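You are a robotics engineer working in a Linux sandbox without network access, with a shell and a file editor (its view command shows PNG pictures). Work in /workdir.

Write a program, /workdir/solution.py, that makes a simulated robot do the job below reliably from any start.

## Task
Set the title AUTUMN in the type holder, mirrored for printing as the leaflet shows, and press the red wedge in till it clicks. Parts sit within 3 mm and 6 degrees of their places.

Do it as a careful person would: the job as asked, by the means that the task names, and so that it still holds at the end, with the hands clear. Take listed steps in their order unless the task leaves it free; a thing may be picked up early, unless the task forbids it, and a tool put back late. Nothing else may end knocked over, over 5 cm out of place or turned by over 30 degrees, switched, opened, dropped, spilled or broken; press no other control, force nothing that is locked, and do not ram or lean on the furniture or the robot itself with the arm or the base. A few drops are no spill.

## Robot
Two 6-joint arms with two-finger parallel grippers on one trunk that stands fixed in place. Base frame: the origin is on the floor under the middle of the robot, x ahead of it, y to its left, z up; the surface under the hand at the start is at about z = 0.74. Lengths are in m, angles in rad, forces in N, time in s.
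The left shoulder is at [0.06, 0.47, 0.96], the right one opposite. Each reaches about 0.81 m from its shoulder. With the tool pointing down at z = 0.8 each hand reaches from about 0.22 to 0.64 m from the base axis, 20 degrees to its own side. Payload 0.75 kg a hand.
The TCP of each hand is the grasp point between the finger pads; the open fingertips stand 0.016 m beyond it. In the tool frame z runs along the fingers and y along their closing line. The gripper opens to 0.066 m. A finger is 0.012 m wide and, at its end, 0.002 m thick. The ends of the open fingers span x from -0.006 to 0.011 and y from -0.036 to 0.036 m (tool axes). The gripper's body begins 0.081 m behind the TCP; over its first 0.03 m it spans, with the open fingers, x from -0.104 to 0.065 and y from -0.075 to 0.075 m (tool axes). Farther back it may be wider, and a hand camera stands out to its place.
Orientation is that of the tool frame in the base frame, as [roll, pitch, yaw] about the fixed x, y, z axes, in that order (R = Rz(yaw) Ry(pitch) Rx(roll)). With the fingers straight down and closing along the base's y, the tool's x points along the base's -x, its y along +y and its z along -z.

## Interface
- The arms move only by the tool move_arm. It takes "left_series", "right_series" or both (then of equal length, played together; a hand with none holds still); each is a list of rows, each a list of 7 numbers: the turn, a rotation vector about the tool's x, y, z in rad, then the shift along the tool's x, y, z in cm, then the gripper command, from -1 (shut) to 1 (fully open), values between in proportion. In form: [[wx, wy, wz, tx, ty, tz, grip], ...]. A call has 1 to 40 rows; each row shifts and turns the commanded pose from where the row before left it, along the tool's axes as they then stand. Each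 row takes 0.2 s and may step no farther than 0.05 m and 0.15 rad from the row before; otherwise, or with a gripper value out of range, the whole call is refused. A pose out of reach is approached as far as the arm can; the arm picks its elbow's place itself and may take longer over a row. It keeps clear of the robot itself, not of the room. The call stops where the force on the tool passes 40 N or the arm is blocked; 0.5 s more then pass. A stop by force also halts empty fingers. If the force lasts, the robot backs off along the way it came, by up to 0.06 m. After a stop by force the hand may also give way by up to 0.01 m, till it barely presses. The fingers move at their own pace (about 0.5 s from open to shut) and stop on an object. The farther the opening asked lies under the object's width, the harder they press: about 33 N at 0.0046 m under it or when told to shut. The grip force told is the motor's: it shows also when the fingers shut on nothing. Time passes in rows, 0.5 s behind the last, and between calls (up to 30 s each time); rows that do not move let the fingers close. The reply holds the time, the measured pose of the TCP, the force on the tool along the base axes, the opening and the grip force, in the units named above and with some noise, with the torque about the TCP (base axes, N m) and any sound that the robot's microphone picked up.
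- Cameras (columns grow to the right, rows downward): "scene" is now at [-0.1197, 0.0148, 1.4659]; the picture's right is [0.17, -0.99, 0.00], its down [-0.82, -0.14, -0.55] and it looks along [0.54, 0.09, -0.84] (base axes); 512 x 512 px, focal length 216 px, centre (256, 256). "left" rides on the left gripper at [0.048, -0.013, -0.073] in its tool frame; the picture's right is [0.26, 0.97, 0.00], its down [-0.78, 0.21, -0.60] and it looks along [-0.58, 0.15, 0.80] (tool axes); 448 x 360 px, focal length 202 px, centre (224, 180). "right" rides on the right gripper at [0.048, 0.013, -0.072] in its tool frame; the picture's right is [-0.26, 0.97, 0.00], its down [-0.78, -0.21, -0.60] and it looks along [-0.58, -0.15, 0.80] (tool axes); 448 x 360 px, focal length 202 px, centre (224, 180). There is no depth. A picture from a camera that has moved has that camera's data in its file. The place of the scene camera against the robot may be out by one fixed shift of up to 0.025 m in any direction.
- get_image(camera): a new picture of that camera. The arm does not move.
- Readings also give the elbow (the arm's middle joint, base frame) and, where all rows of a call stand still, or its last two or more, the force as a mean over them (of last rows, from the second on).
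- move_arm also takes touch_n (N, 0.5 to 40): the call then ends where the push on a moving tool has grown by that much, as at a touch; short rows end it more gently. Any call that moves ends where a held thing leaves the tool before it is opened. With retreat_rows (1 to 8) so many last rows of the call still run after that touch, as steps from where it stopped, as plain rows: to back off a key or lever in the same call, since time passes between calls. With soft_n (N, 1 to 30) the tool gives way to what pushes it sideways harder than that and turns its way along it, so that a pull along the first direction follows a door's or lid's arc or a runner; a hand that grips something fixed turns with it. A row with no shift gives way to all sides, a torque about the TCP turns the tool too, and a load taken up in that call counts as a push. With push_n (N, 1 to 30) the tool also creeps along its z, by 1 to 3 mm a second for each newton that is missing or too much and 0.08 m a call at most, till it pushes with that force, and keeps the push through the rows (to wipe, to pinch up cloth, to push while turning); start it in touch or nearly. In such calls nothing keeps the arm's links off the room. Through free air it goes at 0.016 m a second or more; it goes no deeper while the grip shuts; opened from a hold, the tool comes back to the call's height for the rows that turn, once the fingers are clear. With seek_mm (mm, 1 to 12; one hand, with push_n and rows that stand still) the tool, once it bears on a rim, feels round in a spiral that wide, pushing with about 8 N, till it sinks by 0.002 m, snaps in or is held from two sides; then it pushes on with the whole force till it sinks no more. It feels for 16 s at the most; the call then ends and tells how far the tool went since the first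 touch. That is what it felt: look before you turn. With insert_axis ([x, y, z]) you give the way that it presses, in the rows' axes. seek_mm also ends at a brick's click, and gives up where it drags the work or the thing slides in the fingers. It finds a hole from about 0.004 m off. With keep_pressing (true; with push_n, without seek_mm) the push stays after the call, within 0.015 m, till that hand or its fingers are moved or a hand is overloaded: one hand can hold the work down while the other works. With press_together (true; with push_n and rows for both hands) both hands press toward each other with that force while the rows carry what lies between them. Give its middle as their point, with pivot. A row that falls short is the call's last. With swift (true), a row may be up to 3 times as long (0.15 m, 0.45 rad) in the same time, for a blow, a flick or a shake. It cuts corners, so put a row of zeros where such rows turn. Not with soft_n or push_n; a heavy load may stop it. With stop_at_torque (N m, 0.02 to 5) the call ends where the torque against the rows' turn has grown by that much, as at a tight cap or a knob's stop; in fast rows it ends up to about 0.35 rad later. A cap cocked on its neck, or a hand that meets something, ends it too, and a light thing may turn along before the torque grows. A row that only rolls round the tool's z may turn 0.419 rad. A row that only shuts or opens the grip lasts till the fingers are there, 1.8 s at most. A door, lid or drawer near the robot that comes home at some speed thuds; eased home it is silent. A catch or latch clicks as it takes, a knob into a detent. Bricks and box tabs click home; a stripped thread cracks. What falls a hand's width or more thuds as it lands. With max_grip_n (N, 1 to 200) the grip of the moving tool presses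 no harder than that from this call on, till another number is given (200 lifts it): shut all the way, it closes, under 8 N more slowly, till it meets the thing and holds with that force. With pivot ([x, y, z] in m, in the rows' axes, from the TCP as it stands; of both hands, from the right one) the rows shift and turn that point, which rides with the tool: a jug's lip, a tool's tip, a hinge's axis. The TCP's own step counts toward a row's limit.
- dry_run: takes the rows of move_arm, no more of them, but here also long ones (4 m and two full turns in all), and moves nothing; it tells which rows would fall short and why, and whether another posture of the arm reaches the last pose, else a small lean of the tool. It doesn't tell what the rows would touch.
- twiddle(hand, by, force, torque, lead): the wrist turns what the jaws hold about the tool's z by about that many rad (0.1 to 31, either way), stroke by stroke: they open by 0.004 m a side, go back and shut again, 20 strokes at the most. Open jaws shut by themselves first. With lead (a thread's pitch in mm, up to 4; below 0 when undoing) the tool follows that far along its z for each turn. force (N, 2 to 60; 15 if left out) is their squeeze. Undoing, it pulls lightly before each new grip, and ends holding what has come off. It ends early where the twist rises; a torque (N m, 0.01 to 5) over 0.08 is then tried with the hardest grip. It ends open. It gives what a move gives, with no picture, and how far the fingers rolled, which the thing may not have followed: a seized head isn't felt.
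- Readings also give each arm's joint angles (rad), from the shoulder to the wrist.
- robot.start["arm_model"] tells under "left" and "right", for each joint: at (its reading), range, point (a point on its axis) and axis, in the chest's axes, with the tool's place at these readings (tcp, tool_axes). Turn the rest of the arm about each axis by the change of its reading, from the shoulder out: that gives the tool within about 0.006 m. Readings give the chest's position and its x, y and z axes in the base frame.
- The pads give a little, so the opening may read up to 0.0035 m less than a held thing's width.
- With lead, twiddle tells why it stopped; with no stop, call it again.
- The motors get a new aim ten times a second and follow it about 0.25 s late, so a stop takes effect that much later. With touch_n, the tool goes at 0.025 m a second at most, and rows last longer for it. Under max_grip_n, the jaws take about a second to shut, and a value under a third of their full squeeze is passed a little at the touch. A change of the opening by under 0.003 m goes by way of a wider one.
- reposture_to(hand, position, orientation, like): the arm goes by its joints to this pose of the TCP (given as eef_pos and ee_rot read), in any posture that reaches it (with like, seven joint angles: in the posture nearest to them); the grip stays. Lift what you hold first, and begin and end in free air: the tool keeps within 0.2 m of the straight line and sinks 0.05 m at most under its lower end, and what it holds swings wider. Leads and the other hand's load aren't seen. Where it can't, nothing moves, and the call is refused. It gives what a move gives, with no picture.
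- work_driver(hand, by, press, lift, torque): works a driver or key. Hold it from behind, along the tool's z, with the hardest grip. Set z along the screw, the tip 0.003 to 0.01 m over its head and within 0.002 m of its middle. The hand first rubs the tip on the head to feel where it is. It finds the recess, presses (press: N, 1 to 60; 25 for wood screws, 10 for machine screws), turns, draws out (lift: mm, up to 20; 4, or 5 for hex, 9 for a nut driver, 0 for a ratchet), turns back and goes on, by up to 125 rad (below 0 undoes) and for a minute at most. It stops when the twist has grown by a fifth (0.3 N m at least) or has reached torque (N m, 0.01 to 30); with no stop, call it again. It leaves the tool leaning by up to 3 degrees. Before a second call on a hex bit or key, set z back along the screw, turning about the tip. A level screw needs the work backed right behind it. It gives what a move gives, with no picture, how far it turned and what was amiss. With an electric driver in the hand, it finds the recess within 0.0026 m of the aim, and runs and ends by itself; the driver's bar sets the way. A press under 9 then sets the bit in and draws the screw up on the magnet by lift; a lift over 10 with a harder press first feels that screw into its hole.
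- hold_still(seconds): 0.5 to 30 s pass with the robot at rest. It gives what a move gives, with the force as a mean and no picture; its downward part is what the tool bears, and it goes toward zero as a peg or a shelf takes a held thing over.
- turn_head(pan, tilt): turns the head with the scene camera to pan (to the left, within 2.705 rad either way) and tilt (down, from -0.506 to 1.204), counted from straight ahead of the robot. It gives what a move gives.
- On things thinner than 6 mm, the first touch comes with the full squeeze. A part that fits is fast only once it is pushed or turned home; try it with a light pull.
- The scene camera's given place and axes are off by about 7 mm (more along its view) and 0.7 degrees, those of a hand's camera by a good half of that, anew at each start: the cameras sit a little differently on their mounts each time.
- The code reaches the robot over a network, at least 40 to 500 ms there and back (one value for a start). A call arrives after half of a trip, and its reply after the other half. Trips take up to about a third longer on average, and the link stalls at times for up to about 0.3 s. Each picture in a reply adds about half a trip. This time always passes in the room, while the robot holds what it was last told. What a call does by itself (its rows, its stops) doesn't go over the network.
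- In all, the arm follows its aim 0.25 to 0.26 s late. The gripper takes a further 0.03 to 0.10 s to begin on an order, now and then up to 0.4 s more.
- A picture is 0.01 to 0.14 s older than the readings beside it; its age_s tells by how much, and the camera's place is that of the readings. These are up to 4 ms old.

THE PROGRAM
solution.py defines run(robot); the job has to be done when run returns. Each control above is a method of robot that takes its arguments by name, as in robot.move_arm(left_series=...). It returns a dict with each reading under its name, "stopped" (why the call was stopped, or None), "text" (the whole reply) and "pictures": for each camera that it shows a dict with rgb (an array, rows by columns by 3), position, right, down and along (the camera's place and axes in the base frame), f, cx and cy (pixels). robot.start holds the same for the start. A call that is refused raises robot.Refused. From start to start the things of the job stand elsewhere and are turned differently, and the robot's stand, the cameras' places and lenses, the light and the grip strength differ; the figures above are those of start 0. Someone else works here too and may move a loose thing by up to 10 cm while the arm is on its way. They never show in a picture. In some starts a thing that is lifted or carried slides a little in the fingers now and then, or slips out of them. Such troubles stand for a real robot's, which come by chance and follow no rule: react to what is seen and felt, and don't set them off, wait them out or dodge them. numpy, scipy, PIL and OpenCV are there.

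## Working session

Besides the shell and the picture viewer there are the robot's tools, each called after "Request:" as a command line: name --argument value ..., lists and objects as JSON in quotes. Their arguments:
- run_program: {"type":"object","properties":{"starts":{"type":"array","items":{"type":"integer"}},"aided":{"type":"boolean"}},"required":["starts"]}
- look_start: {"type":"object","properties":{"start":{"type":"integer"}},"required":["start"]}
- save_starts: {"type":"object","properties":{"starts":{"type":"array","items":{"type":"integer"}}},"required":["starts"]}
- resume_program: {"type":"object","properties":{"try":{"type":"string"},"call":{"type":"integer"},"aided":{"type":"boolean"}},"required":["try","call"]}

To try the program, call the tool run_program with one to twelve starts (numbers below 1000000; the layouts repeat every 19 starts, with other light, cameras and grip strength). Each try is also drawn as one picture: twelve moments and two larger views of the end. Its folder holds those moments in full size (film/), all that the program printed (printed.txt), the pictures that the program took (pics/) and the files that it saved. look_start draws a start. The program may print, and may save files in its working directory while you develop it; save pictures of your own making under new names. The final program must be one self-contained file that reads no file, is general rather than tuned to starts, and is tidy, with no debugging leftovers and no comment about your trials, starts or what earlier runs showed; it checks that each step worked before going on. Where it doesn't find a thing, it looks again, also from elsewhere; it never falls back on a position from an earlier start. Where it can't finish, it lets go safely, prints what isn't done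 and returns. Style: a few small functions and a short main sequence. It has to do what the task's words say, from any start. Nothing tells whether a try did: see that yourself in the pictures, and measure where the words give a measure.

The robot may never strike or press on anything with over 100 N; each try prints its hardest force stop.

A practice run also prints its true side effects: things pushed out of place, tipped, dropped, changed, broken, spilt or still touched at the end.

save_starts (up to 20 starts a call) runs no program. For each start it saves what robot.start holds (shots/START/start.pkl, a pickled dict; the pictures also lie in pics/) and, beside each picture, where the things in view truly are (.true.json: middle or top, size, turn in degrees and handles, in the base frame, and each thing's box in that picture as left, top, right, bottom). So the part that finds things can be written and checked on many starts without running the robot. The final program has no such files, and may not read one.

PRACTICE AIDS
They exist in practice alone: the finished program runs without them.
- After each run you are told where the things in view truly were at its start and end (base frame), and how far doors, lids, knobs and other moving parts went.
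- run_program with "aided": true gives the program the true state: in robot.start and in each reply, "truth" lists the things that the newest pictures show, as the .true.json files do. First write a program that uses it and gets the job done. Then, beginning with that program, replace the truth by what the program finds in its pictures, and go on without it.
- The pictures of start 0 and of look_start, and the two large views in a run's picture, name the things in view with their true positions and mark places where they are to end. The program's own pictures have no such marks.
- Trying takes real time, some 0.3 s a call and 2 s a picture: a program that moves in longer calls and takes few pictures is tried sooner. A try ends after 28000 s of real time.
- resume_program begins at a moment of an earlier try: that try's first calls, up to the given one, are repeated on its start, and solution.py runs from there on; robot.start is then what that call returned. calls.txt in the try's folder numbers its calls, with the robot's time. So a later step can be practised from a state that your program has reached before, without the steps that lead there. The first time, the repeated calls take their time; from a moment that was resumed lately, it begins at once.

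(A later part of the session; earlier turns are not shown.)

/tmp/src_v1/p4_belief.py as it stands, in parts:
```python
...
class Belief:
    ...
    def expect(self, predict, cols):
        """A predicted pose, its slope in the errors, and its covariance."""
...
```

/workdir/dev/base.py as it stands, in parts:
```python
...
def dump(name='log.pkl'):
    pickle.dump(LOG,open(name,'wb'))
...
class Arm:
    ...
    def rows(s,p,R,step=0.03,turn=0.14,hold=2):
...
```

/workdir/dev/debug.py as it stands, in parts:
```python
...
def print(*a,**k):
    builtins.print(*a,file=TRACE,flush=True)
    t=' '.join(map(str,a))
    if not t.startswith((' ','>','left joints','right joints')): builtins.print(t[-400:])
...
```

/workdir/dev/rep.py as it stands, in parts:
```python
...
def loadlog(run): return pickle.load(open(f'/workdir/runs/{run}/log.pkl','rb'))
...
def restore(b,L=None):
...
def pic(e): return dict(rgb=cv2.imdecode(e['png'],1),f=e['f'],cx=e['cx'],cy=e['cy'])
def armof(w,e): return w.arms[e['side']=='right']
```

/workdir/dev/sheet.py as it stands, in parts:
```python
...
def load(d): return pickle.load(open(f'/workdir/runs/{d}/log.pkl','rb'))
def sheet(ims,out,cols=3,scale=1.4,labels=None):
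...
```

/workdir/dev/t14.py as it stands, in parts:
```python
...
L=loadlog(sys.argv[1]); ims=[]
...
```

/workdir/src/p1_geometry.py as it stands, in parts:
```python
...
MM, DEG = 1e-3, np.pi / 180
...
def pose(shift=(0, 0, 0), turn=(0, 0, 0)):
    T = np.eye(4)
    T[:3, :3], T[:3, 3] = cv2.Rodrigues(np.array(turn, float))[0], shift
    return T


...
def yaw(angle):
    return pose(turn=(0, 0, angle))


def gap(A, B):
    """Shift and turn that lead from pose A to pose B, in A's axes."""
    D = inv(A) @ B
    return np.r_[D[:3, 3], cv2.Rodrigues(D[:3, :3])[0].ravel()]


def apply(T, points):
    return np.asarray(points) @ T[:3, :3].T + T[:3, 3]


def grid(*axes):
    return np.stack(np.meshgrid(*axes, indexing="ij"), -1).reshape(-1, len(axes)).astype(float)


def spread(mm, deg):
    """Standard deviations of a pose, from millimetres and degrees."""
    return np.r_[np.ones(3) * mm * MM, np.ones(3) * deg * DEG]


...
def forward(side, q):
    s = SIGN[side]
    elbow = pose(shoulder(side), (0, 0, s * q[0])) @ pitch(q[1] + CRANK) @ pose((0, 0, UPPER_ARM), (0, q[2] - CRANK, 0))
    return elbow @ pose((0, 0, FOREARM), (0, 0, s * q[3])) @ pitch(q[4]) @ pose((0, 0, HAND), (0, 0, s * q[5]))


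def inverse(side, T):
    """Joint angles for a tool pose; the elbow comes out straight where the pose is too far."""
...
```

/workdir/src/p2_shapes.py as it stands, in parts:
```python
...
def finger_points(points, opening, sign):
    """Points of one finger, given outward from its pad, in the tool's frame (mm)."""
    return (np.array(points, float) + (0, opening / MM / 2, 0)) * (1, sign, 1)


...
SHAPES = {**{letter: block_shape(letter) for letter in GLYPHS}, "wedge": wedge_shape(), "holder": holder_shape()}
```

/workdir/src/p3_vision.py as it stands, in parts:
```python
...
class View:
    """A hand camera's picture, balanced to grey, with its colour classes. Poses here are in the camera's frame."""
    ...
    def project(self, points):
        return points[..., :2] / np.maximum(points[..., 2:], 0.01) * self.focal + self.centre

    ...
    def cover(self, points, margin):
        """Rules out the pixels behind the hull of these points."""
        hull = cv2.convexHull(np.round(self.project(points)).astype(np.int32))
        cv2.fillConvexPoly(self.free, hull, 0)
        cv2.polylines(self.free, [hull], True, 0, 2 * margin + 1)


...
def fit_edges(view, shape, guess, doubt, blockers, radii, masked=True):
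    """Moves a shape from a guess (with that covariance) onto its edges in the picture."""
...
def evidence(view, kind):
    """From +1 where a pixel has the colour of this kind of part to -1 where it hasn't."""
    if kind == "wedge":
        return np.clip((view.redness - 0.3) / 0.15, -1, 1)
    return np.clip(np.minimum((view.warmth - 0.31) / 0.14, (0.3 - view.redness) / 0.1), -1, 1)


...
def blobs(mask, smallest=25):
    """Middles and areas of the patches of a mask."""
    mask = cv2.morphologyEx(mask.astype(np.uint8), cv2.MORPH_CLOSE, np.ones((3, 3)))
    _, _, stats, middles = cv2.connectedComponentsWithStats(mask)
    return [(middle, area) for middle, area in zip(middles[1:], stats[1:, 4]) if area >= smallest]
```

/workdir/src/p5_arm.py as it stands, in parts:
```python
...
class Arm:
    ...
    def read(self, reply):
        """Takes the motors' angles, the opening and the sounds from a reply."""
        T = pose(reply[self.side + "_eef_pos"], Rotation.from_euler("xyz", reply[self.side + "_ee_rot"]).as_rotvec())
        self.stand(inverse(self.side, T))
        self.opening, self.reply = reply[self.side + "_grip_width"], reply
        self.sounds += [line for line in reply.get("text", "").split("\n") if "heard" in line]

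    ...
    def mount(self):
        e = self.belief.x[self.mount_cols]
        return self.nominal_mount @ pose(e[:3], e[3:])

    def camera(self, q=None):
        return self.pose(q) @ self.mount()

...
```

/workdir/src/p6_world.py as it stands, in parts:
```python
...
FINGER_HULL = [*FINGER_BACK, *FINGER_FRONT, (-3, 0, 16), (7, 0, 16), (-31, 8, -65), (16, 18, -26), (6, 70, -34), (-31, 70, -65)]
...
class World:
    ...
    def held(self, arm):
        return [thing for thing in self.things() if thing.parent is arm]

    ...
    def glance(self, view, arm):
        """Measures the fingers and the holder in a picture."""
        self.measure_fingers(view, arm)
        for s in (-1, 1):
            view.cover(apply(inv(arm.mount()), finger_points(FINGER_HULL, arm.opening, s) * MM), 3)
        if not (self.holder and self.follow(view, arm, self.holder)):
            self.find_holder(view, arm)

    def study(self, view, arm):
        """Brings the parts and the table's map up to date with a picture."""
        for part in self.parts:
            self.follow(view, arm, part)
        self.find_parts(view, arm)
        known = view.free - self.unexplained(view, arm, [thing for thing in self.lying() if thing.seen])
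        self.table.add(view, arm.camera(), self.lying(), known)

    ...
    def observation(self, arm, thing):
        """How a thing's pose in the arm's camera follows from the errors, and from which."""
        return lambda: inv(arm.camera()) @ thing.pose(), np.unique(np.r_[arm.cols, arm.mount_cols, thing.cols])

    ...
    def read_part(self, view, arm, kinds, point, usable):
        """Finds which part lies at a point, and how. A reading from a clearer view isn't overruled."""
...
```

View /workdir/pics/b.png

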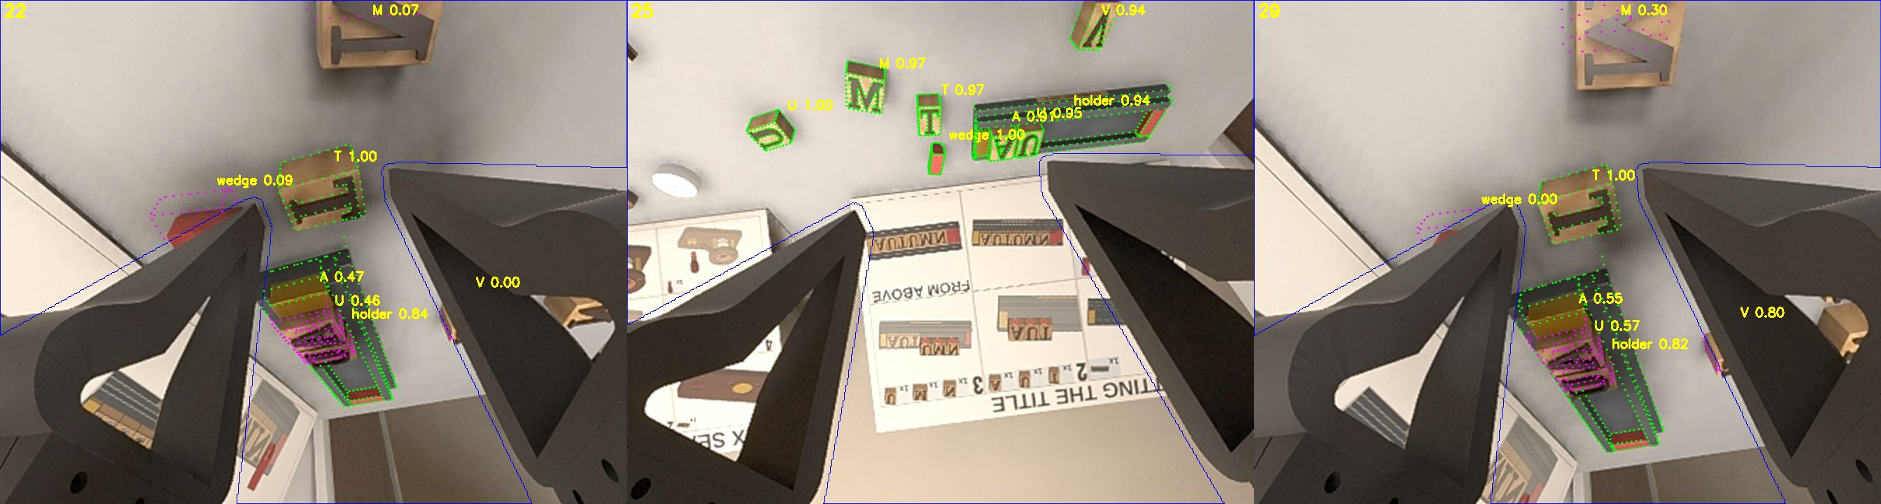

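View /workdir/pics/a.png

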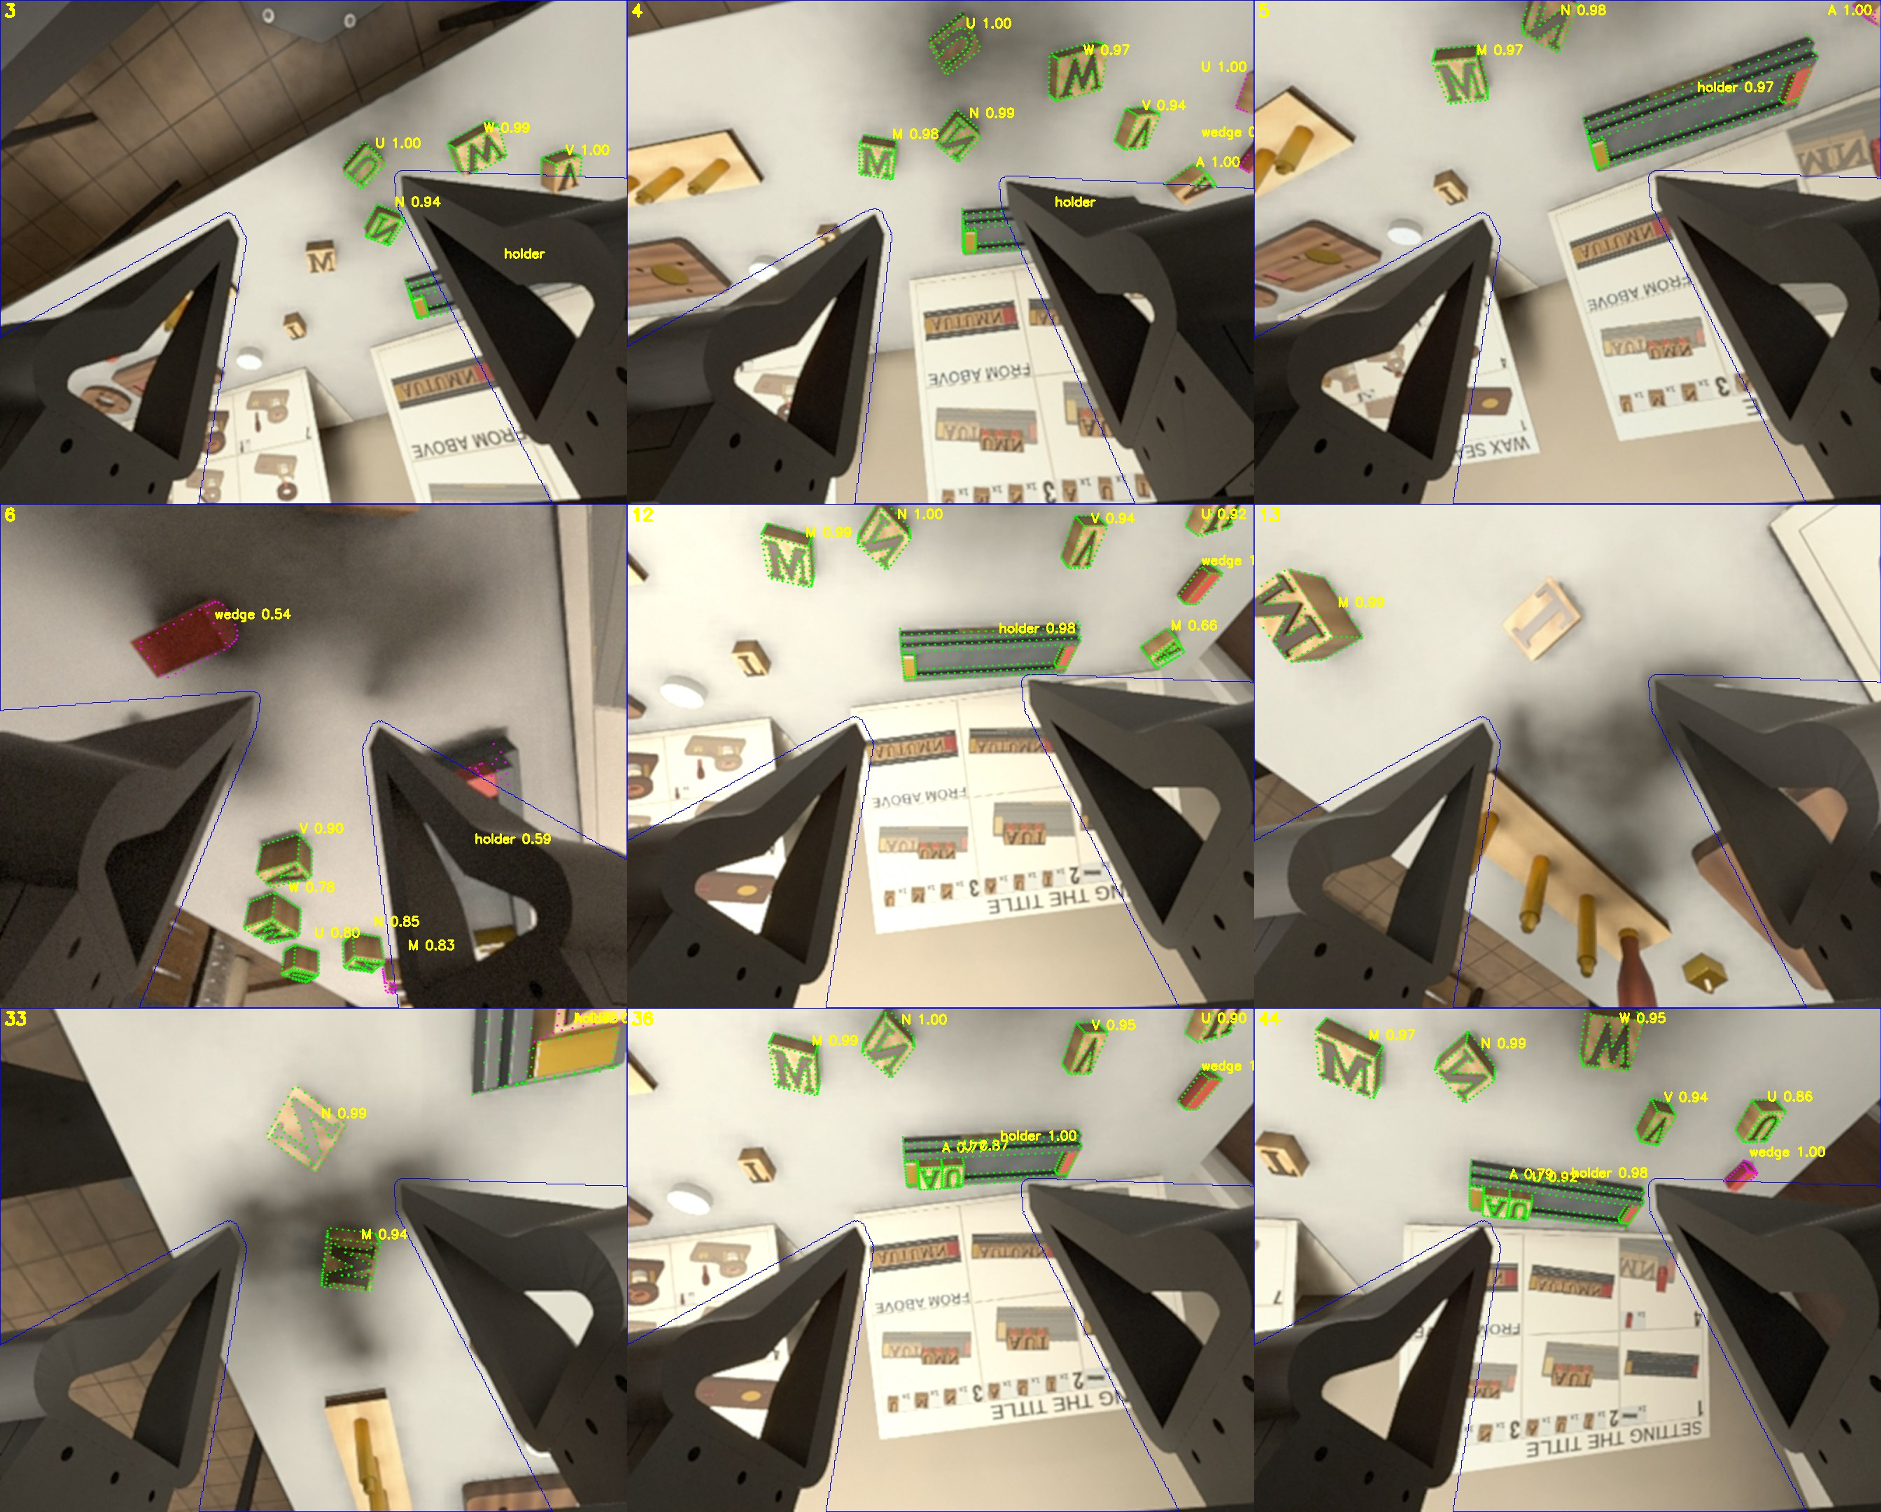

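```bash
cd /workdir; cat dev/t14.py | head -30; cat > dev/t18.py <<'EOF'
# true camera pose per look (from truth + edge fits) against forward(q)
exec(open('/workdir/dev/rep.py').read())
from scipy.optimize import least_squares
run=sys.argv[1]; L=loadlog(run)
def tpose(t):
    k='holder' if t['name']=='type holder' else 'wedge' if t['name']=='locking wedge' else t['name'][7].upper() if 'type block' in t['name'] else None
    if not k: return None
    z=t['centre'][2]-{'holder':0.013,'wedge':0.00975}.get(k,0.0115)
    return k,pose((*t['centre'][:2],z))@yaw(t['yaw']*DEG)
print(L['log'][5]['truth'][0])
for n in map(int,sys.argv[2:]):
    e=L['log'][n]; w=restore(e['before'],L); a=armof(w,e); v=View(pic(e))
    print(n,e['side'],'q',a.q, 'aim-q',((a.aim-a.q)*1e3).round())
EOF
python dev/t18.py 017_start5 $(seq 0 40) | cut -c1-200
```

```text
exec(open('/workdir/dev/rep.py').read())
L=loadlog(sys.argv[1]); ims=[]
for n in map(int,sys.argv[2:]):
    e=L['log'][n]; w=restore(e['before']); arm=armof(w,e); v=View(pic(e)); w.measure_fingers(v,arm); part=w.held(arm)[0]; F=[]
    for t in (w.holder,part):
        g,_,d=w.belief.expect(*w.observation(arm,t))
        F.append(fit_edges(v,t.shape,g,np.diag(spread(3,2)**2),w.blockers(arm,t),(4,3,2,2,2),t is w.holder))
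    sd=[np.sqrt(np.diag(inv(f.rows.T@f.rows+1)))/spread(1,1) for f in F]
    tr={x['name']:x for x in e['truth'] or []}
    print(n,'filter',(gap(w.holder.pose(),part.pose())/spread(1,1)).round(1),'raw',(gap(F[0].pose,F[1].pose)/spread(1,1)).round(1),'sd',sd[0].round(1),sd[1].round(1),[(k[:9],x['centre']) for k,x in tr.items() if 'holder' in k or 'letter-'+part.kind.lower() in k])
    o=cv2.resize((255*(pic(e)['rgb']/255.)**0.7).astype(np.uint8),None,fx=6,fy=6,interpolation=cv2.INTER_CUBIC)
    for t,f in zip((w.holder,part),F):
        ed,_=visible_edges(v,t.shape,f.pose,w.blockers(arm,t),t is w.holder)
        for p in v.project(apply(f.pose,ed[:,:2].mean(1))): cv2.circle(o,tuple(int(x) for x in ((p+.5)*6-.5)*16),32,(0,255,0),-1,cv2.LINE_AA,4)
    ims.append(o[:1300,900:2200])
sheet(ims[-1:],'a.png',1,1.0)
{'name': 'type holder', 'centre': [0.523, 0.05, 0.753], 'size': [0.194, 0.06, 0.027], 'yaw': -91.0, 'tilt': 0, 'foot_top_z': [0.74, 0.767]}
0 left q [0.932 0.281 1.638 0.048 1.252 1.087] aim-q [-450. -642.  629.  -55.  -33. -600.]
1 left q [ 0.871  0.329  1.577 -0.094  1.138  0.737] aim-q [-389. -690.  690.   88.   82. -251.]
2 left q [ 0.898  0.358  1.569 -0.368  1.022  1.146] aim-q [-416. -719.  698.  362.  197. -659.]
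3 right q [0.932 0.29  1.65  0.043 1.242 1.098] aim-q [ -30.   74.  -78. -420. -224.   56.]
4 right q [ 0.868  0.331  1.567 -0.09   1.143  0.723] aim-q [  33.   33.    5. -287. -124.  432.]
5 right q [ 0.899  0.356  1.566 -0.37   1.027  1.148] aim-q [ 2.  8.  6. -7. -8.  6.]
6 left q [0.436 0.911 1.231 0.489 1.47  0.736] aim-q [-3.  4. -1. -4. -3.  7.]
7 left q [0.436 0.947 1.216 0.495 1.415 0.721] aim-q [-3.  8.  5. -2. -2. -3.]
8 left q [0.669 1.092 0.777 0.623 0.92  1.903] aim-q [-1.  2. 11.  5. -8. -9.]
9 left q [0.669 1.125 0.755 0.645 0.898 1.871] aim-q [-1. -5. 10.  2. -4. -6.]
10 left q [0.668 1.131 0.777 0.656 0.886 1.853] aim-q [ 0.  4. 10.  1. -8. -4.]
11 left q [0.676 1.1   0.758 0.609 0.924 1.922] aim-q [  1. -35.  18.   7.  -5. -10.]
12 left q [ 0.879  1.003  0.891 -0.1    1.72  -0.158] aim-q [ 1.  8.  7. -0. -1. -2.]
13 left q [ 0.879  1.076  0.883 -0.116  1.658 -0.144] aim-q [ 1.  1. -1.  1. -4. -0.]
14 left q [0.678 1.063 0.747 0.428 1.009 2.038] aim-q [-3.  3. 15.  3. -8. -8.]
15 left q [0.691 1.137 0.646 0.347 1.081 2.094] aim-q [ 2.  1.  1.  5. -4. -7.]
16 left q [0.693 1.161 0.614 0.345 1.087 2.1  ] aim-q [-1. -2.  9. -1. -5. -7.]
17 left q [0.692 1.179 0.554 0.33  1.15  2.122] aim-q [ -0. -14.  34.  -0. -28.  -7.]
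18 left q [0.703 1.147 0.628 0.329 1.083 2.099] aim-q [ -9.   4.  14. -10.  -8.  -5.]
19 left q [0.698 1.158 0.603 0.322 1.108 2.118] aim-q [ 1. -6.  8. -2. -4. -2.]
20 left q [0.697 1.173 0.587 0.313 1.117 2.119] aim-q [  2.  -6.  16.   4. -13.  -3.]
21 left q [0.7   1.129 0.591 0.317 1.137 2.141] aim-q [ -3. -30.  -2.  -1.   1.  -0.]
22 right q [ 0.66   0.919  1.033  0.142  1.123 -0.859] aim-q [  2.   4.  -1.   5. -12.  -7.]
23 right q [0.996 0.319 1.462 0.048 1.385 0.921] aim-q [-518. -655.  790.  -26. -163. -421.]
24 right q [ 0.911  0.363  1.425 -0.05   1.255  0.517] aim-q [-432. -699.  828.   71.  -33.  -17.]
25 right q [ 0.928  0.352  1.481 -0.293  1.053  0.893] aim-q [-449. -689.  772.  315.  169. -393.]
26 left q [ 1.021  0.304  1.547 -0.009  1.31   0.901] aim-q [ -71.  -15.   15. -343. -336.  -24.]
27 left q [ 0.936  0.316  1.502 -0.114  1.179  0.51 ] aim-q [  14.  -28.   61. -239. -205.  367.]
28 left q [ 0.951  0.308  1.553 -0.353  0.986  0.876] aim-q [ -1. -19.  10.   1. -12.   1.]
29 right q [ 0.697  1.003  0.847  0.014  1.33  -0.758] aim-q [ 3.  3.  1. -5. -8. -5.]
30 right q [1.064 0.41  1.424 0.037 1.345 0.727] aim-q [-583. -747.  831.  -24. -125. -221.]
31 right q [ 0.962  0.423  1.427 -0.025  1.185  0.306] aim-q [-482. -760.  827.   38.   34.  201.]
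32 right q [ 0.959  0.392  1.526 -0.224  0.91   0.663] aim-q [-478. -728.  728.  237.  310. -157.]
33 left q [ 1.085  0.396  1.508 -0.014  1.271  0.701] aim-q [-106.  -61.   88. -280. -434.  -48.]
34 left q [ 0.988  0.389  1.498 -0.084  1.097  0.285] aim-q [  -9.  -53.   98. -209. -260.  369.]
35 left q [ 0.983  0.355  1.587 -0.293  0.845  0.653] aim-q [ -4. -19.  10.  -1.  -8.   0.]
36 right q [ 0.693  1.009  0.839  0.02   1.333 -0.746] aim-q [ 2.  2.  4. -2. -6. -8.]
37 right q [0.928 0.287 1.613 0.047 1.262 1.11 ] aim-q [-441. -620.  633.  -38.  -38. -597.]
38 right q [ 0.858  0.356  1.541 -0.084  1.164  0.749] aim-q [-371. -689.  704.   93.   60. -236.]
39 right q [ 0.889  0.393  1.522 -0.356  1.056  1.155] aim-q [-402. -726.  723.  365.  168. -642.]
40 left q [ 0.949  0.265  1.708 -0.006  1.189  1.089] aim-q [ -39.   87.  -96. -417. -217.   59.]
```

```bash
cd /workdir; cat > dev/t18.py <<'EOF'
# true camera pose per look (from truth + edge fits): writes dev/cam_RUN.pkl
exec(open('/workdir/dev/rep.py').read())
from scipy.optimize import least_squares
def tpose(t):
    k='holder' if t['name']=='type holder' else 'wedge' if t['name']=='locking wedge' else t['name'][7].upper() if 'type block' in t['name'] else None
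    if not k or t.get('tilt',0)>3: return None
    z=t['centre'][2]-{'holder':0.013,'wedge':0.00975}.get(k,0.0115)
    if abs(z-0.74)>0.002: return None
    return k,pose((*t['centre'][:2],0.74))@yaw(t['yaw']*DEG)
for run in sys.argv[1:]:
  L=loadlog(run); wend=restore(L['end']); out=[]
  for e in L['log'][:125]:
    n=e['n']; w=restore(e['before'],L); a=armof(w,e); v=View(pic(e)); ae=armof(wend,e)
    for s in (-1,1): v.cover(apply(inv(ae.mount()),finger_points(FINGER_HULL,a.opening,s)*MM),3)
    things=[p for p in map(tpose,e['truth'] or []) if p]
    cam=ae.camera(a.q); best=None
    extra=[(t.shape,inv(a.camera())@t.pose()) for t in w.things() if t.parent]
    for sh in [(0,0,0)]+list(grid((-7,0,7),(-7,0,7),(-6,6))):
        C=pose(np.array(sh)*MM)@cam
        for it in range(2):
            F=[]
            for k,T in things:
                f=fit_edges(v,SHAPES[k],inv(C)@T,np.diag(spread(3,1.5)**2),extra+[(SHAPES[k2],inv(C)@T2) for k2,T2 in things if T2 is not T],(6,4,3,2,2) if it==0 else (3,2,2))
                if f.count>20: F.append((k,T,f))
            G=[x for x in F if x[2].matched>0.7]
            if not G: break
            W=[np.linalg.cholesky(inv(f.rows@np.diag(spread(0.4,0.5)**2)@f.rows.T+np.eye(6))).T for k,T,f in G]
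            r=least_squares(lambda x: np.concatenate([w_@f.rows@gap(inv(C@pose(x[:3],x[3:]))@T,f.pose) for (k,T,f),w_ in zip(G,W)]+[x/spread(10,3)]),np.zeros(6),loss='soft_l1',x_scale=1e-3)
            C=C@pose(r.x[:3],r.x[3:])
        if not G: continue
        sc=sum(f.matched*f.count for k,T,f in F)/sum(f.count for k,T,f in F)
        if best is None or sc>best[0]: best=(sc,C,r.jac,len(G),r.cost)
        if sc>0.8: break
    if best and best[0]>0.7:
        out.append(dict(n=n,side=a.side,q=a.q,aim=a.aim,cam=best[1],jac=best[2],k=best[3],mount=ae.mount(),held=bool(w.held(a)),cost=best[4],model=cam))
  pickle.dump(out,open(f'dev/cam_{run}.pkl','wb')); print(run,len(out),flush=True)
EOF
(python dev/t18.py 017_start5 017_start1 017_start12 &  python dev/t18.py 017_start2 017_start11 017_start14; wait); cat > dev/t19.py <<'EOF'
exec(open('/workdir/dev/rep.py').read())
D=pickle.load(open(f'dev/cam_{sys.argv[1]}.pkl','rb'))
for d in D:
    if d['side']!=sys.argv[2]: continue
    tool=d['cam']@inv(d['mount']); F=forward(d['side'],d['q'])
    dq=(inverse(d['side'],tool)-d['q']+np.pi)%(2*np.pi)-np.pi
    print(d['n'],'H' if d['held'] else ' ',d['k'],'q',d['q'].round(2),'dpos',((tool-F)[:3,3]*1e3).round(1),'dq',(dq/DEG).round(1),'cost %.0f'%d['cost'])
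EOF
python dev/t19.py 017_start5 right
```

```text
017_start2 122
017_start5 109
017_start11 72
017_start1 81
017_start14 76
017_start12 57
3   7 q [0.93 0.29 1.65 0.04 1.24 1.1 ] dpos [-2.6  5.2  0.1] dq [ 0.9 -0.4  0.5 -0.3 -1.5 -0.6] cost 3
4   8 q [ 0.87  0.33  1.57 -0.09  1.14  0.72] dpos [-2.5  3.9  1.2] dq [ 0.6 -0.6  0.9 -0.2 -1.5 -1. ] cost 4
5   5 q [ 0.9   0.36  1.57 -0.37  1.03  1.15] dpos [-2.5  5.   1.7] dq [ 0.5 -0.4  0.4  0.  -1.1 -1.3] cost 3
22   3 q [ 0.66  0.92  1.03  0.14  1.12 -0.86] dpos [-0.5  1.6  0.4] dq [ 0.3 -0.8  1.6 -0.4 -2.  -1.2] cost 1
23   5 q [1.   0.32 1.46 0.05 1.38 0.92] dpos [-3.1  3.9  0.8] dq [ 0.7 -0.7  0.9 -0.1 -1.7 -1. ] cost 3
24   7 q [ 0.91  0.36  1.42 -0.05  1.25  0.52] dpos [-1.5  4.3  0.9] dq [ 0.5 -0.6  0.9 -0.1 -1.8 -1.2] cost 3
25   6 q [ 0.93  0.35  1.48 -0.29  1.05  0.89] dpos [-2.7  4.8  1.8] dq [ 0.6 -0.4  0.5 -0.2 -1.2 -1.1] cost 3
29   3 q [ 0.7   1.    0.85  0.01  1.33 -0.76] dpos [-0.8  2.2  0.6] dq [ 0.5 -1.   1.9 -0.8 -2.1 -1. ] cost 2
30   7 q [1.06 0.41 1.42 0.04 1.35 0.73] dpos [-3.1  3.7 -0.4] dq [ 0.6 -0.7  1.1 -0.  -2.  -1.2] cost 2
31   6 q [ 0.96  0.42  1.43 -0.03  1.19  0.31] dpos [-2.9  3.2  0.7] dq [ 0.6 -0.7  1.2 -0.2 -1.8 -1.1] cost 5
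32   8 q [ 0.96  0.39  1.53 -0.22  0.91  0.66] dpos [-3.5  4.3  1.2] dq [ 0.7 -0.5  0.9 -0.6 -1.6 -0.7] cost 6
36   3 q [ 0.69  1.01  0.84  0.02  1.33 -0.75] dpos [-0.6  2.1  0.9] dq [ 0.5 -1.1  1.9 -0.8 -2.  -1.1] cost 3
37   7 q [0.93 0.29 1.61 0.05 1.26 1.11] dpos [-2.6  5.   0.3] dq [ 0.8 -0.4  0.5 -0.3 -1.5 -0.7] cost 3
38   8 q [ 0.86  0.36  1.54 -0.08  1.16  0.75] dpos [-1.   3.2  1.4] dq [ 0.3 -0.4  0.4  0.2 -1.1 -1.6] cost 6
39   5 q [ 0.89  0.39  1.52 -0.36  1.06  1.16] dpos [-2.2  5.2  1.7] dq [ 0.5 -0.3  0.2  0.1 -0.9 -1.3] cost 3
43   3 q [ 0.69  1.01  0.83  0.01  1.34 -0.77] dpos [-0.5  2.   1. ] dq [ 0.5 -1.1  1.9 -1.  -2.1 -1.1] cost 5
44   6 q [0.99 0.32 1.46 0.05 1.39 0.92] dpos [-2.3  2.4  1.9] dq [ 0.3 -0.9  1.   0.2 -1.6 -1.7] cost 3
45   7 q [ 0.92  0.36  1.43 -0.06  1.26  0.54] dpos [-2.4  3.4  1.1] dq [ 0.5 -0.7  1.  -0.2 -1.6 -1.1] cost 5
46   6 q [ 0.93  0.36  1.47 -0.29  1.06  0.89] dpos [-2.4  4.4  1.6] dq [ 0.5 -0.5  0.6 -0.  -1.3 -1.2] cost 4
50   3 q [ 0.69  1.    0.85  0.02  1.34 -0.76] dpos [-0.4  2.2  0.4] dq [ 0.5 -1.   1.9 -0.9 -2.1 -1.1] cost 3
51   7 q [1.06 0.41 1.42 0.04 1.35 0.73] dpos [-2.8  3.8 -0. ] dq [ 0.6 -0.6  1.  -0.1 -1.9 -1.1] cost 2
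52   6 q [ 0.97  0.43  1.42 -0.03  1.18  0.32] dpos [-2.6  3.1  0.8] dq [ 0.5 -0.8  1.2 -0.1 -1.8 -1.2] cost 4
53   8 q [ 0.96  0.4   1.52 -0.22  0.92  0.66] dpos [-3.6  4.2  1. ] dq [ 0.7 -0.5  0.9 -0.6 -1.6 -0.7] cost 6
57   3 q [ 0.7   1.01  0.84  0.01  1.33 -0.75] dpos [-0.8  2.   0.7] dq [ 0.4 -1.1  2.1 -0.7 -2.2 -1.1] cost 2
58   7 q [0.92 0.28 1.62 0.06 1.26 1.1 ] dpos [-2.5  5.4  0.4] dq [ 0.8 -0.3  0.3 -0.2 -1.3 -0.6] cost 3
59   8 q [ 0.86  0.36  1.54 -0.09  1.16  0.76] dpos [-2.1  3.8  1.1] dq [ 0.5 -0.5  0.7 -0.1 -1.3 -1.2] cost 5
60   5 q [ 0.89  0.39  1.52 -0.36  1.06  1.16] dpos [-2.1  5.2  1.4] dq [ 0.5 -0.3  0.3 -0.  -1.  -1.2] cost 3
64   3 q [ 0.7   1.01  0.83  0.01  1.34 -0.76] dpos [-0.7  1.9  0.5] dq [ 0.4 -1.   1.8 -0.6 -1.9 -1.2] cost 2
65   2 q [ 0.71  1.08  0.78  0.02  1.31 -0.76] dpos [-0.8  1.8  0.3] dq [ 0.4 -1.2  2.4 -0.5 -2.4 -1.1] cost 1
66 H 3 q [0.96 0.68 1.42 0.01 1.05 0.98] dpos [-2.   4.4  1.8] dq [ 0.5 -0.  -0.4  0.1 -0.  -1.3] cost 1
73   1 q [0.45 0.7  1.43 0.01 1.05 1.86] dpos [-0.4  1.9 -0. ] dq [ 0.1 -1.5  2.8  0.4 -4.  -1.7] cost 0
74   6 q [0.99 0.33 1.45 0.04 1.39 0.94] dpos [-1.5  0.6  1.4] dq [-0.  -1.2  1.6  0.5 -2.  -2.3] cost 4
75   6 q [ 0.92  0.36  1.43 -0.05  1.26  0.52] dpos [-1.8  3.1  0.9] dq [ 0.4 -0.7  0.9  0.  -1.6 -1.4] cost 3
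76   5 q [ 0.93  0.36  1.47 -0.29  1.06  0.9 ] dpos [-2.5  5.2  1.6] dq [ 0.6 -0.3  0.3 -0.2 -1.1 -1.1] cost 3
80   1 q [0.45 0.7  1.44 0.01 1.05 1.86] dpos [-0.7  2.5  0.1] dq [ 0.2 -1.2  2.3  0.4 -3.3 -1. ] cost 0
81   6 q [1.06 0.42 1.43 0.04 1.35 0.73] dpos [-2.9  3.7  0.4] dq [ 0.6 -0.7  1.1 -0.  -1.9 -1.1] cost 2
82   6 q [ 0.97  0.42  1.42 -0.03  1.18  0.31] dpos [-2.3  3.   1.1] dq [ 0.5 -0.8  1.1 -0.1 -1.8 -1.3] cost 4
83   7 q [ 0.96  0.4   1.5  -0.23  0.93  0.66] dpos [-3.1  3.9  1.6] dq [ 0.5 -0.6  1.  -0.3 -1.7 -1.1] cost 5
87   1 q [0.45 0.7  1.44 0.01 1.05 1.86] dpos [-0.7  2.4 -0. ] dq [ 0.1 -1.2  2.4  0.4 -3.4 -1.3] cost 0
88   6 q [0.92 0.31 1.59 0.05 1.28 1.11] dpos [-2.7  5.1  0.2] dq [ 0.8 -0.4  0.5 -0.3 -1.4 -0.7] cost 2
89   7 q [ 0.86  0.36  1.54 -0.09  1.17  0.75] dpos [-1.9  3.3  1.1] dq [ 0.4 -0.5  0.7  0.1 -1.3 -1.3] cost 4
90   4 q [ 0.89  0.4   1.52 -0.36  1.06  1.16] dpos [-2.1  4.9  1.1] dq [ 0.5 -0.3  0.3 -0.  -1.  -1.2] cost 2
94   1 q [0.45 0.69 1.45 0.01 1.05 1.86] dpos [-0.2  2.6  0. ] dq [ 0.2 -1.1  2.2  0.3 -3.2 -1. ] cost 0
95   5 q [0.99 0.33 1.46 0.05 1.39 0.93] dpos [-2.1 -0.3  2.4] dq [-0.  -1.4  1.6  0.5 -1.8 -2.4] cost 2
96   6 q [ 0.92  0.37  1.42 -0.06  1.26  0.53] dpos [-2.2  3.3  0.7] dq [ 0.5 -0.7  1.1 -0.2 -1.8 -1.1] cost 5
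97   5 q [ 0.93  0.36  1.47 -0.29  1.07  0.89] dpos [-2.2  3.8  1.5] dq [ 0.3 -0.5  0.7  0.1 -1.4 -1.4] cost 3
101   1 q [0.45 0.7  1.43 0.01 1.05 1.86] dpos [-0.9  2.5 -0. ] dq [ 0.2 -1.6  3.   0.2 -4.3 -1.5] cost 0
102   6 q [1.07 0.42 1.43 0.03 1.35 0.74] dpos [-2.8  3.4  0.1] dq [ 0.5 -0.7  1.   0.  -1.8 -1.3] cost 2
103   6 q [ 0.97  0.43  1.42 -0.03  1.18  0.31] dpos [-2.3  2.8  1.3] dq [ 0.4 -0.7  1.1 -0.1 -1.7 -1.3] cost 4
104   7 q [ 0.96  0.4   1.51 -0.23  0.92  0.66] dpos [-3.   3.9  1.5] dq [ 0.5 -0.5  0.8 -0.3 -1.5 -1. ] cost 4
108   1 q [0.45 0.7  1.43 0.01 1.06 1.87] dpos [-0.6  2.5 -0.2] dq [ 0.2 -1.3  2.5  0.4 -3.6 -1.6] cost 0
```

```bash
cd /workdir; cat > dev/t20.py <<'EOF'
exec(open('/workdir/dev/rep.py').read())
run=sys.argv[1]; D={d['n']:d for d in pickle.load(open(f'dev/cam_{run}.pkl','rb'))}; L=loadlog(run)
for n in map(int,sys.argv[2:]):
    e=L['log'][n]; w=restore(e['before'],L); a=armof(w,e); d=D.get(n)
    x=w.belief.x[a.cols]; sd=np.sqrt(np.diag(w.belief.P))[a.cols]
    print(n,a.side,'cam err',d and ((a.camera()-d['cam'])[:3,3]*1e3).round(1),d and (cv2.Rodrigues(a.camera()[:3,:3]@d['cam'][:3,:3].T)[0].ravel()/DEG).round(1),'joints',(x[:6]/DEG).round(1),'base',(x[6:12]/spread(1,1)).round(1),'wob',(x[18:]/spread(1,1)).round(1),'mount',(w.belief.x[a.mount_cols]/spread(1,1)).round(1))
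    s=''
    for t in w.things():
        T=t.pose(); nm='type holder' if t.kind=='holder' else 'locking wedge' if t.kind=='wedge' else f'letter-{t.kind.lower()} type block'
        c=[x for x in e['truth'] or [] if x['name']==nm]
        if c and not t.parent:
            c=min(c,key=lambda x:norm(T[:2,3]-x['centre'][:2])); s+=' %s%s'%(t.kind,((T[:2,3]-c['centre'][:2])*1e3).round().astype(int))
    print('      ',s)
    g,_,dd=w.belief.expect(*w.observation(a,w.holder)) if w.holder else (0,0,np.eye(6)); print('       holder doubt',(np.sqrt(np.diag(dd))/spread(1,1)).round(1))
EOF
python dev/t20.py 017_start5 3 5 6 8 12 14 21 22 23 25 28 29 30 36
```

```text
3 right cam err [ 4.4 -2.7  0.3] [-1.   1.  -1.6] joints [0. 0. 0. 0. 0. 0.] base [0. 0. 0. 0. 0. 0.] wob [0. 0. 0. 0. 0. 0.] mount [-3.5  3.3  1.6 -0.2 -0.2  0.1]
        holder[-3 -8]
       holder doubt [19.7 19.4 15.5  2.6  2.6  3.3]
5 right cam err [ 3.3 -2.1 -1.3] [-0.4  0.4 -2. ] joints [0. 0. 0. 0. 0. 0.] base [0. 0. 0. 0. 0. 0.] wob [0. 0. 0. 0. 0. 0.] mount [-3.6  3.3  1.6 -0.2 -0.2  0.1]
        holder[-3 -8]
       holder doubt [19.8 17.3 14.3  2.5  2.8  3.3]
6 left cam err [ 1.3 -7.3  5.1] [-0.2  0.7 -0.2] joints [-0.5 -0.1 -0.6  2.9  2.5  0.5] base [ 4.5 -2.5  4.   0.   0.1 -0. ] wob [ 0.  0. -0.  0. -0. -0.] mount [-0.4 -1.2 -2.5  0.2 -0.   0.2]
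        U[-3 -7] N[-3 -8] V[-2 -8] A[-2 -5] wedge[ 1 -9] M[ -1 -10] T[ 0 -9] U[  0 -12] W[-2 -8] holder[-3 -6]
       holder doubt [3.1 3.1 3.2 0.5 0.7 0.7]
8 left cam err [-3.4 -3.6  1.8] [-0.6 -0.2 -0. ] joints [-0.5  0.1 -0.7  2.4  2.   0.6] base [ 2.1 -1.9  3.5  0.   0.  -0. ] wob [-0.  -0.   0.1  0.  -0.   0. ] mount [-0.4 -1.  -2.6  0.3 -0.1  0.3]
        U[-2 -6] N[-2 -8] V[-1 -8] wedge[ 1 -9] M[ -1 -10] T[  0 -10] U[  0 -12] W[-2 -8] holder[-2 -7]
       holder doubt [2.5 2.9 1.3 0.5 0.5 0.7]
12 left cam err [-0.9 -7.   0.3] [-0.1 -0.1  0. ] joints [-0.5  0.1 -0.5  2.3  1.9  0.6] base [ 3.3 -3.2  4.3  0.   0.1 -0. ] wob [ 0. -0.  0. -0. -0. -0.] mount [-0.4 -1.  -2.6  0.3 -0.   0.2]
        U[-2 -7] N[-3 -7] V[-1 -8] wedge[ 0 -8] M[-1 -9] T[-1 -9] U[  0 -11] W[-2 -7] holder[ 0 -7]
       holder doubt [2.2 1.9 1.5 0.5 0.5 0.5]
14 left cam err [-1.7 -5.9  1.4] [-0.5 -0.2  0. ] joints [-0.5  0.1 -0.5  2.3  1.9  0.6] base [ 3.  -2.9  4.1  0.   0.1 -0. ] wob [-0. -0. -0.  0. -0.  0.] mount [-0.4 -1.1 -2.6  0.3 -0.1  0.2]
        N[-3 -7] V[-1 -8] wedge[ 0 -8] M[ -1 -10] T[-1 -9] U[  0 -11] W[-2 -8] holder[ 0 -7]
       holder doubt [1.3 1.2 0.9 0.4 0.4 0.4]
21 left cam err [-1.5 -5.4  0. ] [-0.4 -0.2  0.2] joints [-0.5  0.1 -0.4  2.3  1.9  0.7] base [ 3.3 -3.3  4.1  0.   0.1 -0. ] wob [ 0.2 -0.3  0.5 -0.1 -0.3 -0.1] mount [-0.4 -1.2 -2.6  0.2 -0.1  0.2]
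        N[-3 -7] V[-1 -8] wedge[ 0 -8] M[-1 -9] T[-1 -9] U[  0 -11] W[-2 -8] holder[ 0 -6]
       holder doubt [1.7 1.6 0.6 0.3 0.3 0.7]
22 right cam err [-2.7 -4.9  4.5] [0.1 0.3 0.2] joints [ 0.2 -0.4  0.3 -0.3 -0.7 -1.4] base [-4.6 -3.5  1.5  0.  -0.1 -0. ] wob [ 0. -0.  0. -0. -0. -0.] mount [-3.6  3.4  1.6 -0.2 -0.2  0.1]
        N[-3 -7] V[-1 -8] wedge[ 0 -8] M[-1 -9] T[-1 -9] U[  0 -11] W[-2 -8] holder[-1 -6]
       holder doubt [2.6 2.5 2.4 0.6 0.6 0.5]
23 right cam err [-2.8 -5.2  1.1] [-1.  -0.2 -0.2] joints [ 0.7 -0.3  0.  -0.9 -0.6 -0.5] base [-4.5 -1.7 -0.2  0.  -0.  -0. ] wob [-0. -0.  0.  0.  0.  0.] mount [-3.6  3.5  1.6 -0.1 -0.2  0.1]
        N[-3 -8] V[-1 -8] wedge[ 0 -8] M[ -2 -10] T[-1  2] U[  0 -11] W[-2 -8] holder[-1 -7]
       holder doubt [2.6 2.3 2.2 0.4 0.4 0.4]
25 right cam err [-2.9 -5.1  2.1] [-0.1 -0.3 -0. ] joints [ 0.6 -0.2  0.1 -0.8 -0.9 -0.8] base [-4.9 -1.9  0.8  0.  -0.  -0. ] wob [-0.2  0.2 -0.  -0.2 -0.1 -0.1] mount [-3.6  3.5  1.6 -0.1 -0.2  0.1]
        N[-3 -8] V[-1 -8] wedge[ 0 -8] M[ -1 -10] T[-1  2] U[  0 -11] W[-2 -8] holder[-1 -7]
       holder doubt [1.8 1.8 1.5 0.4 0.4 0.4]
28 left cam err [-2.  -7.1 -2.6] [-0.2 -0.4 -0.1] joints [-0.5  0.1 -0.4  2.3  1.9  0.8] base [ 3.2 -4.   4.7  0.   0.1 -0. ] wob [-0.1  0.1 -0.   0.   0.  -0.1] mount [-0.4 -1.2 -2.6  0.2 -0.1  0.2]
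        N[-3 -8] V[-1 -8] wedge[ 0 -8] M[ -1 -10] T[-1  1] U[  0 -11] W[-2 -8] holder[-1 -7]
       holder doubt [1.7 1.5 1.1 0.3 0.4 0.4]
29 right cam err [-1.2  0.4  2.5] [-0.2  0.2 -0.1] joints [ 0.5 -0.2 -0.  -0.7 -0.7 -1. ] base [-5.1 -1.7  0.5  0.  -0.  -0. ] wob [ 0. -0. -0.  0. -0. -0.] mount [-3.6  3.4  1.6 -0.1 -0.2  0.1]
        N[-2 -8] V[-1 -8] wedge[ 0 -8] M[ -1 -10] T[ -1 -10] U[  0 -12] W[-2 -8] holder[-1 -7]
       holder doubt [1.3 1.5 1.5 0.5 0.4 0.4]
30 right cam err [-2.1 -4.   2.1] [-0.9 -0.3 -0.1] joints [ 0.6 -0.1 -0.2 -0.7 -0.8 -0.9] base [-5.9 -2.   0.6  0.  -0.  -0. ] wob [-0.  0.  0.  0.  0.  0.] mount [-3.6  3.5  1.6 -0.1 -0.2  0.1]
        N[-2 -8] V[-1 -8] wedge[ 1 -8] M[ -1 -10] T[-1  1] U[  0 -11] W[-2 -8] holder[-1 -7]
       holder doubt [2.2 1.7 1.9 0.4 0.4 0.4]
36 right cam err [-1.5  0.3  1.6] [-0.1  0.2 -0.1] joints [ 0.6 -0.2 -0.2 -0.7 -0.7 -0.9] base [-5.9 -2.5 -0.3  0.  -0.  -0. ] wob [ 0. -0. -0.  0.  0. -0.] mount [-3.6  3.5  1.6 -0.1 -0.2  0.1]
        N[-2 -8] V[-1 -8] wedge[ 1 -8] M[ -1 -10] T[  0 -10] U[  0 -12] W[-2 -8] holder[-1 -8]
       holder doubt [1.1 1.3 1.3 0.4 0.4 0.4]
```

```bash
cd /workdir; cat > dev/t21.py <<'EOF'
exec(open('/workdir/dev/rep.py').read())
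run=sys.argv[1]; L=loadlog(run); ims=[]
for n in map(int,sys.argv[3:]):
    e=L['log'][n]; w=restore(e['before'],L); a=armof(w,e); v=View(pic(e)); w.glance(v,a)
    t=[x for x in e['truth'] if sys.argv[2] in x['name']][0]
    p=v.project(apply(inv(a.camera()),t['centre'])); 
    _fe=fit_edges
    def rp(view,arm,kinds,point,usable):
        if norm(point[:2]-t['centre'][:2])<0.03:
            global fit_edges
            def fe(*a,**k):
                f=_fe(*a,**k); print('    fit',[k for k in SHAPES if SHAPES[k] is a[1]],'%.2f'%f.matched,f.count); return f
            fit_edges=fe; print('  read at',point); World.read_part(w,view,arm,kinds,point,usable); fit_edges=_fe
    w.read_part=rp
    print(n,'pixel',p); 
    for m,ar in blobs(evidence(v,'A')>0,5):
        if norm(m-p)<25: 
            d=apply(inv(a.camera()),t['centre']); print('  blob',m,ar,ar*d[2]**3/norm(d)/(MM*v.focal)**2)
    w.study(v,a)
    u,r=np.clip(p.astype(int),30,[417,329]); c=lambda im: cv2.resize(im[r-30:r+30,u-30:u+30],None,fx=5,fy=5,interpolation=0)
    ims+=[c(np.clip(v.rgb,0,255).astype(np.uint8)),c(np.dstack([np.clip(v.warmth*400,0,255).astype(np.uint8)]*3)),c(np.dstack([((evidence(v,'A')+1)*127).astype(np.uint8)]*3))]
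sheet(ims,'a.png',6,1.0)
EOF
python dev/t21.py 017_start2 letter-t 3 5 12 13 36 44;  python dev/t21.py 017_start2 letter-t 3 5 12 13 36 44 >/dev/null
```

```text
3 pixel [201.57  233.231]
  blob [210.547 232.276] 170 570.1922311025569
  read at [ 0.503 -0.257  0.74 ]
    fit ['M'] 0.37 86
    fit ['M'] 0.41 86
    fit ['M'] 0.38 86
    fit ['M'] 0.41 86
    fit ['M'] 0.24 86
5 pixel [138.474 128.888]
  blob [140.027 133.261] 329 655.6446632042469
  read at [ 0.508 -0.277  0.74 ]
    fit ['M'] 0.29 95
    fit ['T'] 0.94 71
    fit ['T'] 0.93 70
    fit ['M'] 0.24 95
    fit ['M'] 0.17 95
12 pixel [ 93.929 111.065]
  blob [ 88.861 109.272] 360 632.7652615399891
  read at [ 0.497 -0.279  0.74 ]
    fit ['M'] 0.27 97
    fit ['M'] 0.27 98
    fit ['M'] 0.23 98
    fit ['M'] 0.34 97
    fit ['M'] 0.21 98
13 pixel [203.817  83.32 ]
  blob [225.3  71.9] 20 8.982689312806983
36 pixel [ 95.965 111.063]
  blob [ 92.847 111.495] 380 674.5050558780567
  read at [ 0.5   -0.278  0.74 ]
    fit ['M'] 0.26 97
    fit ['M'] 0.24 98
    fit ['M'] 0.28 98
    fit ['M'] 0.29 97
    fit ['M'] 0.22 97
44 pixel [ 24.277 103.474]
  blob [ 19.217 103.69 ] 765 781.0301040332481
  read at [ 0.5   -0.278  0.74 ]
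    fit ['M'] 0.25 71
    fit ['M'] 0.23 75
    fit ['M'] 0.57 67
    fit ['M'] 0.20 71
    fit ['M'] 0.22 72
```

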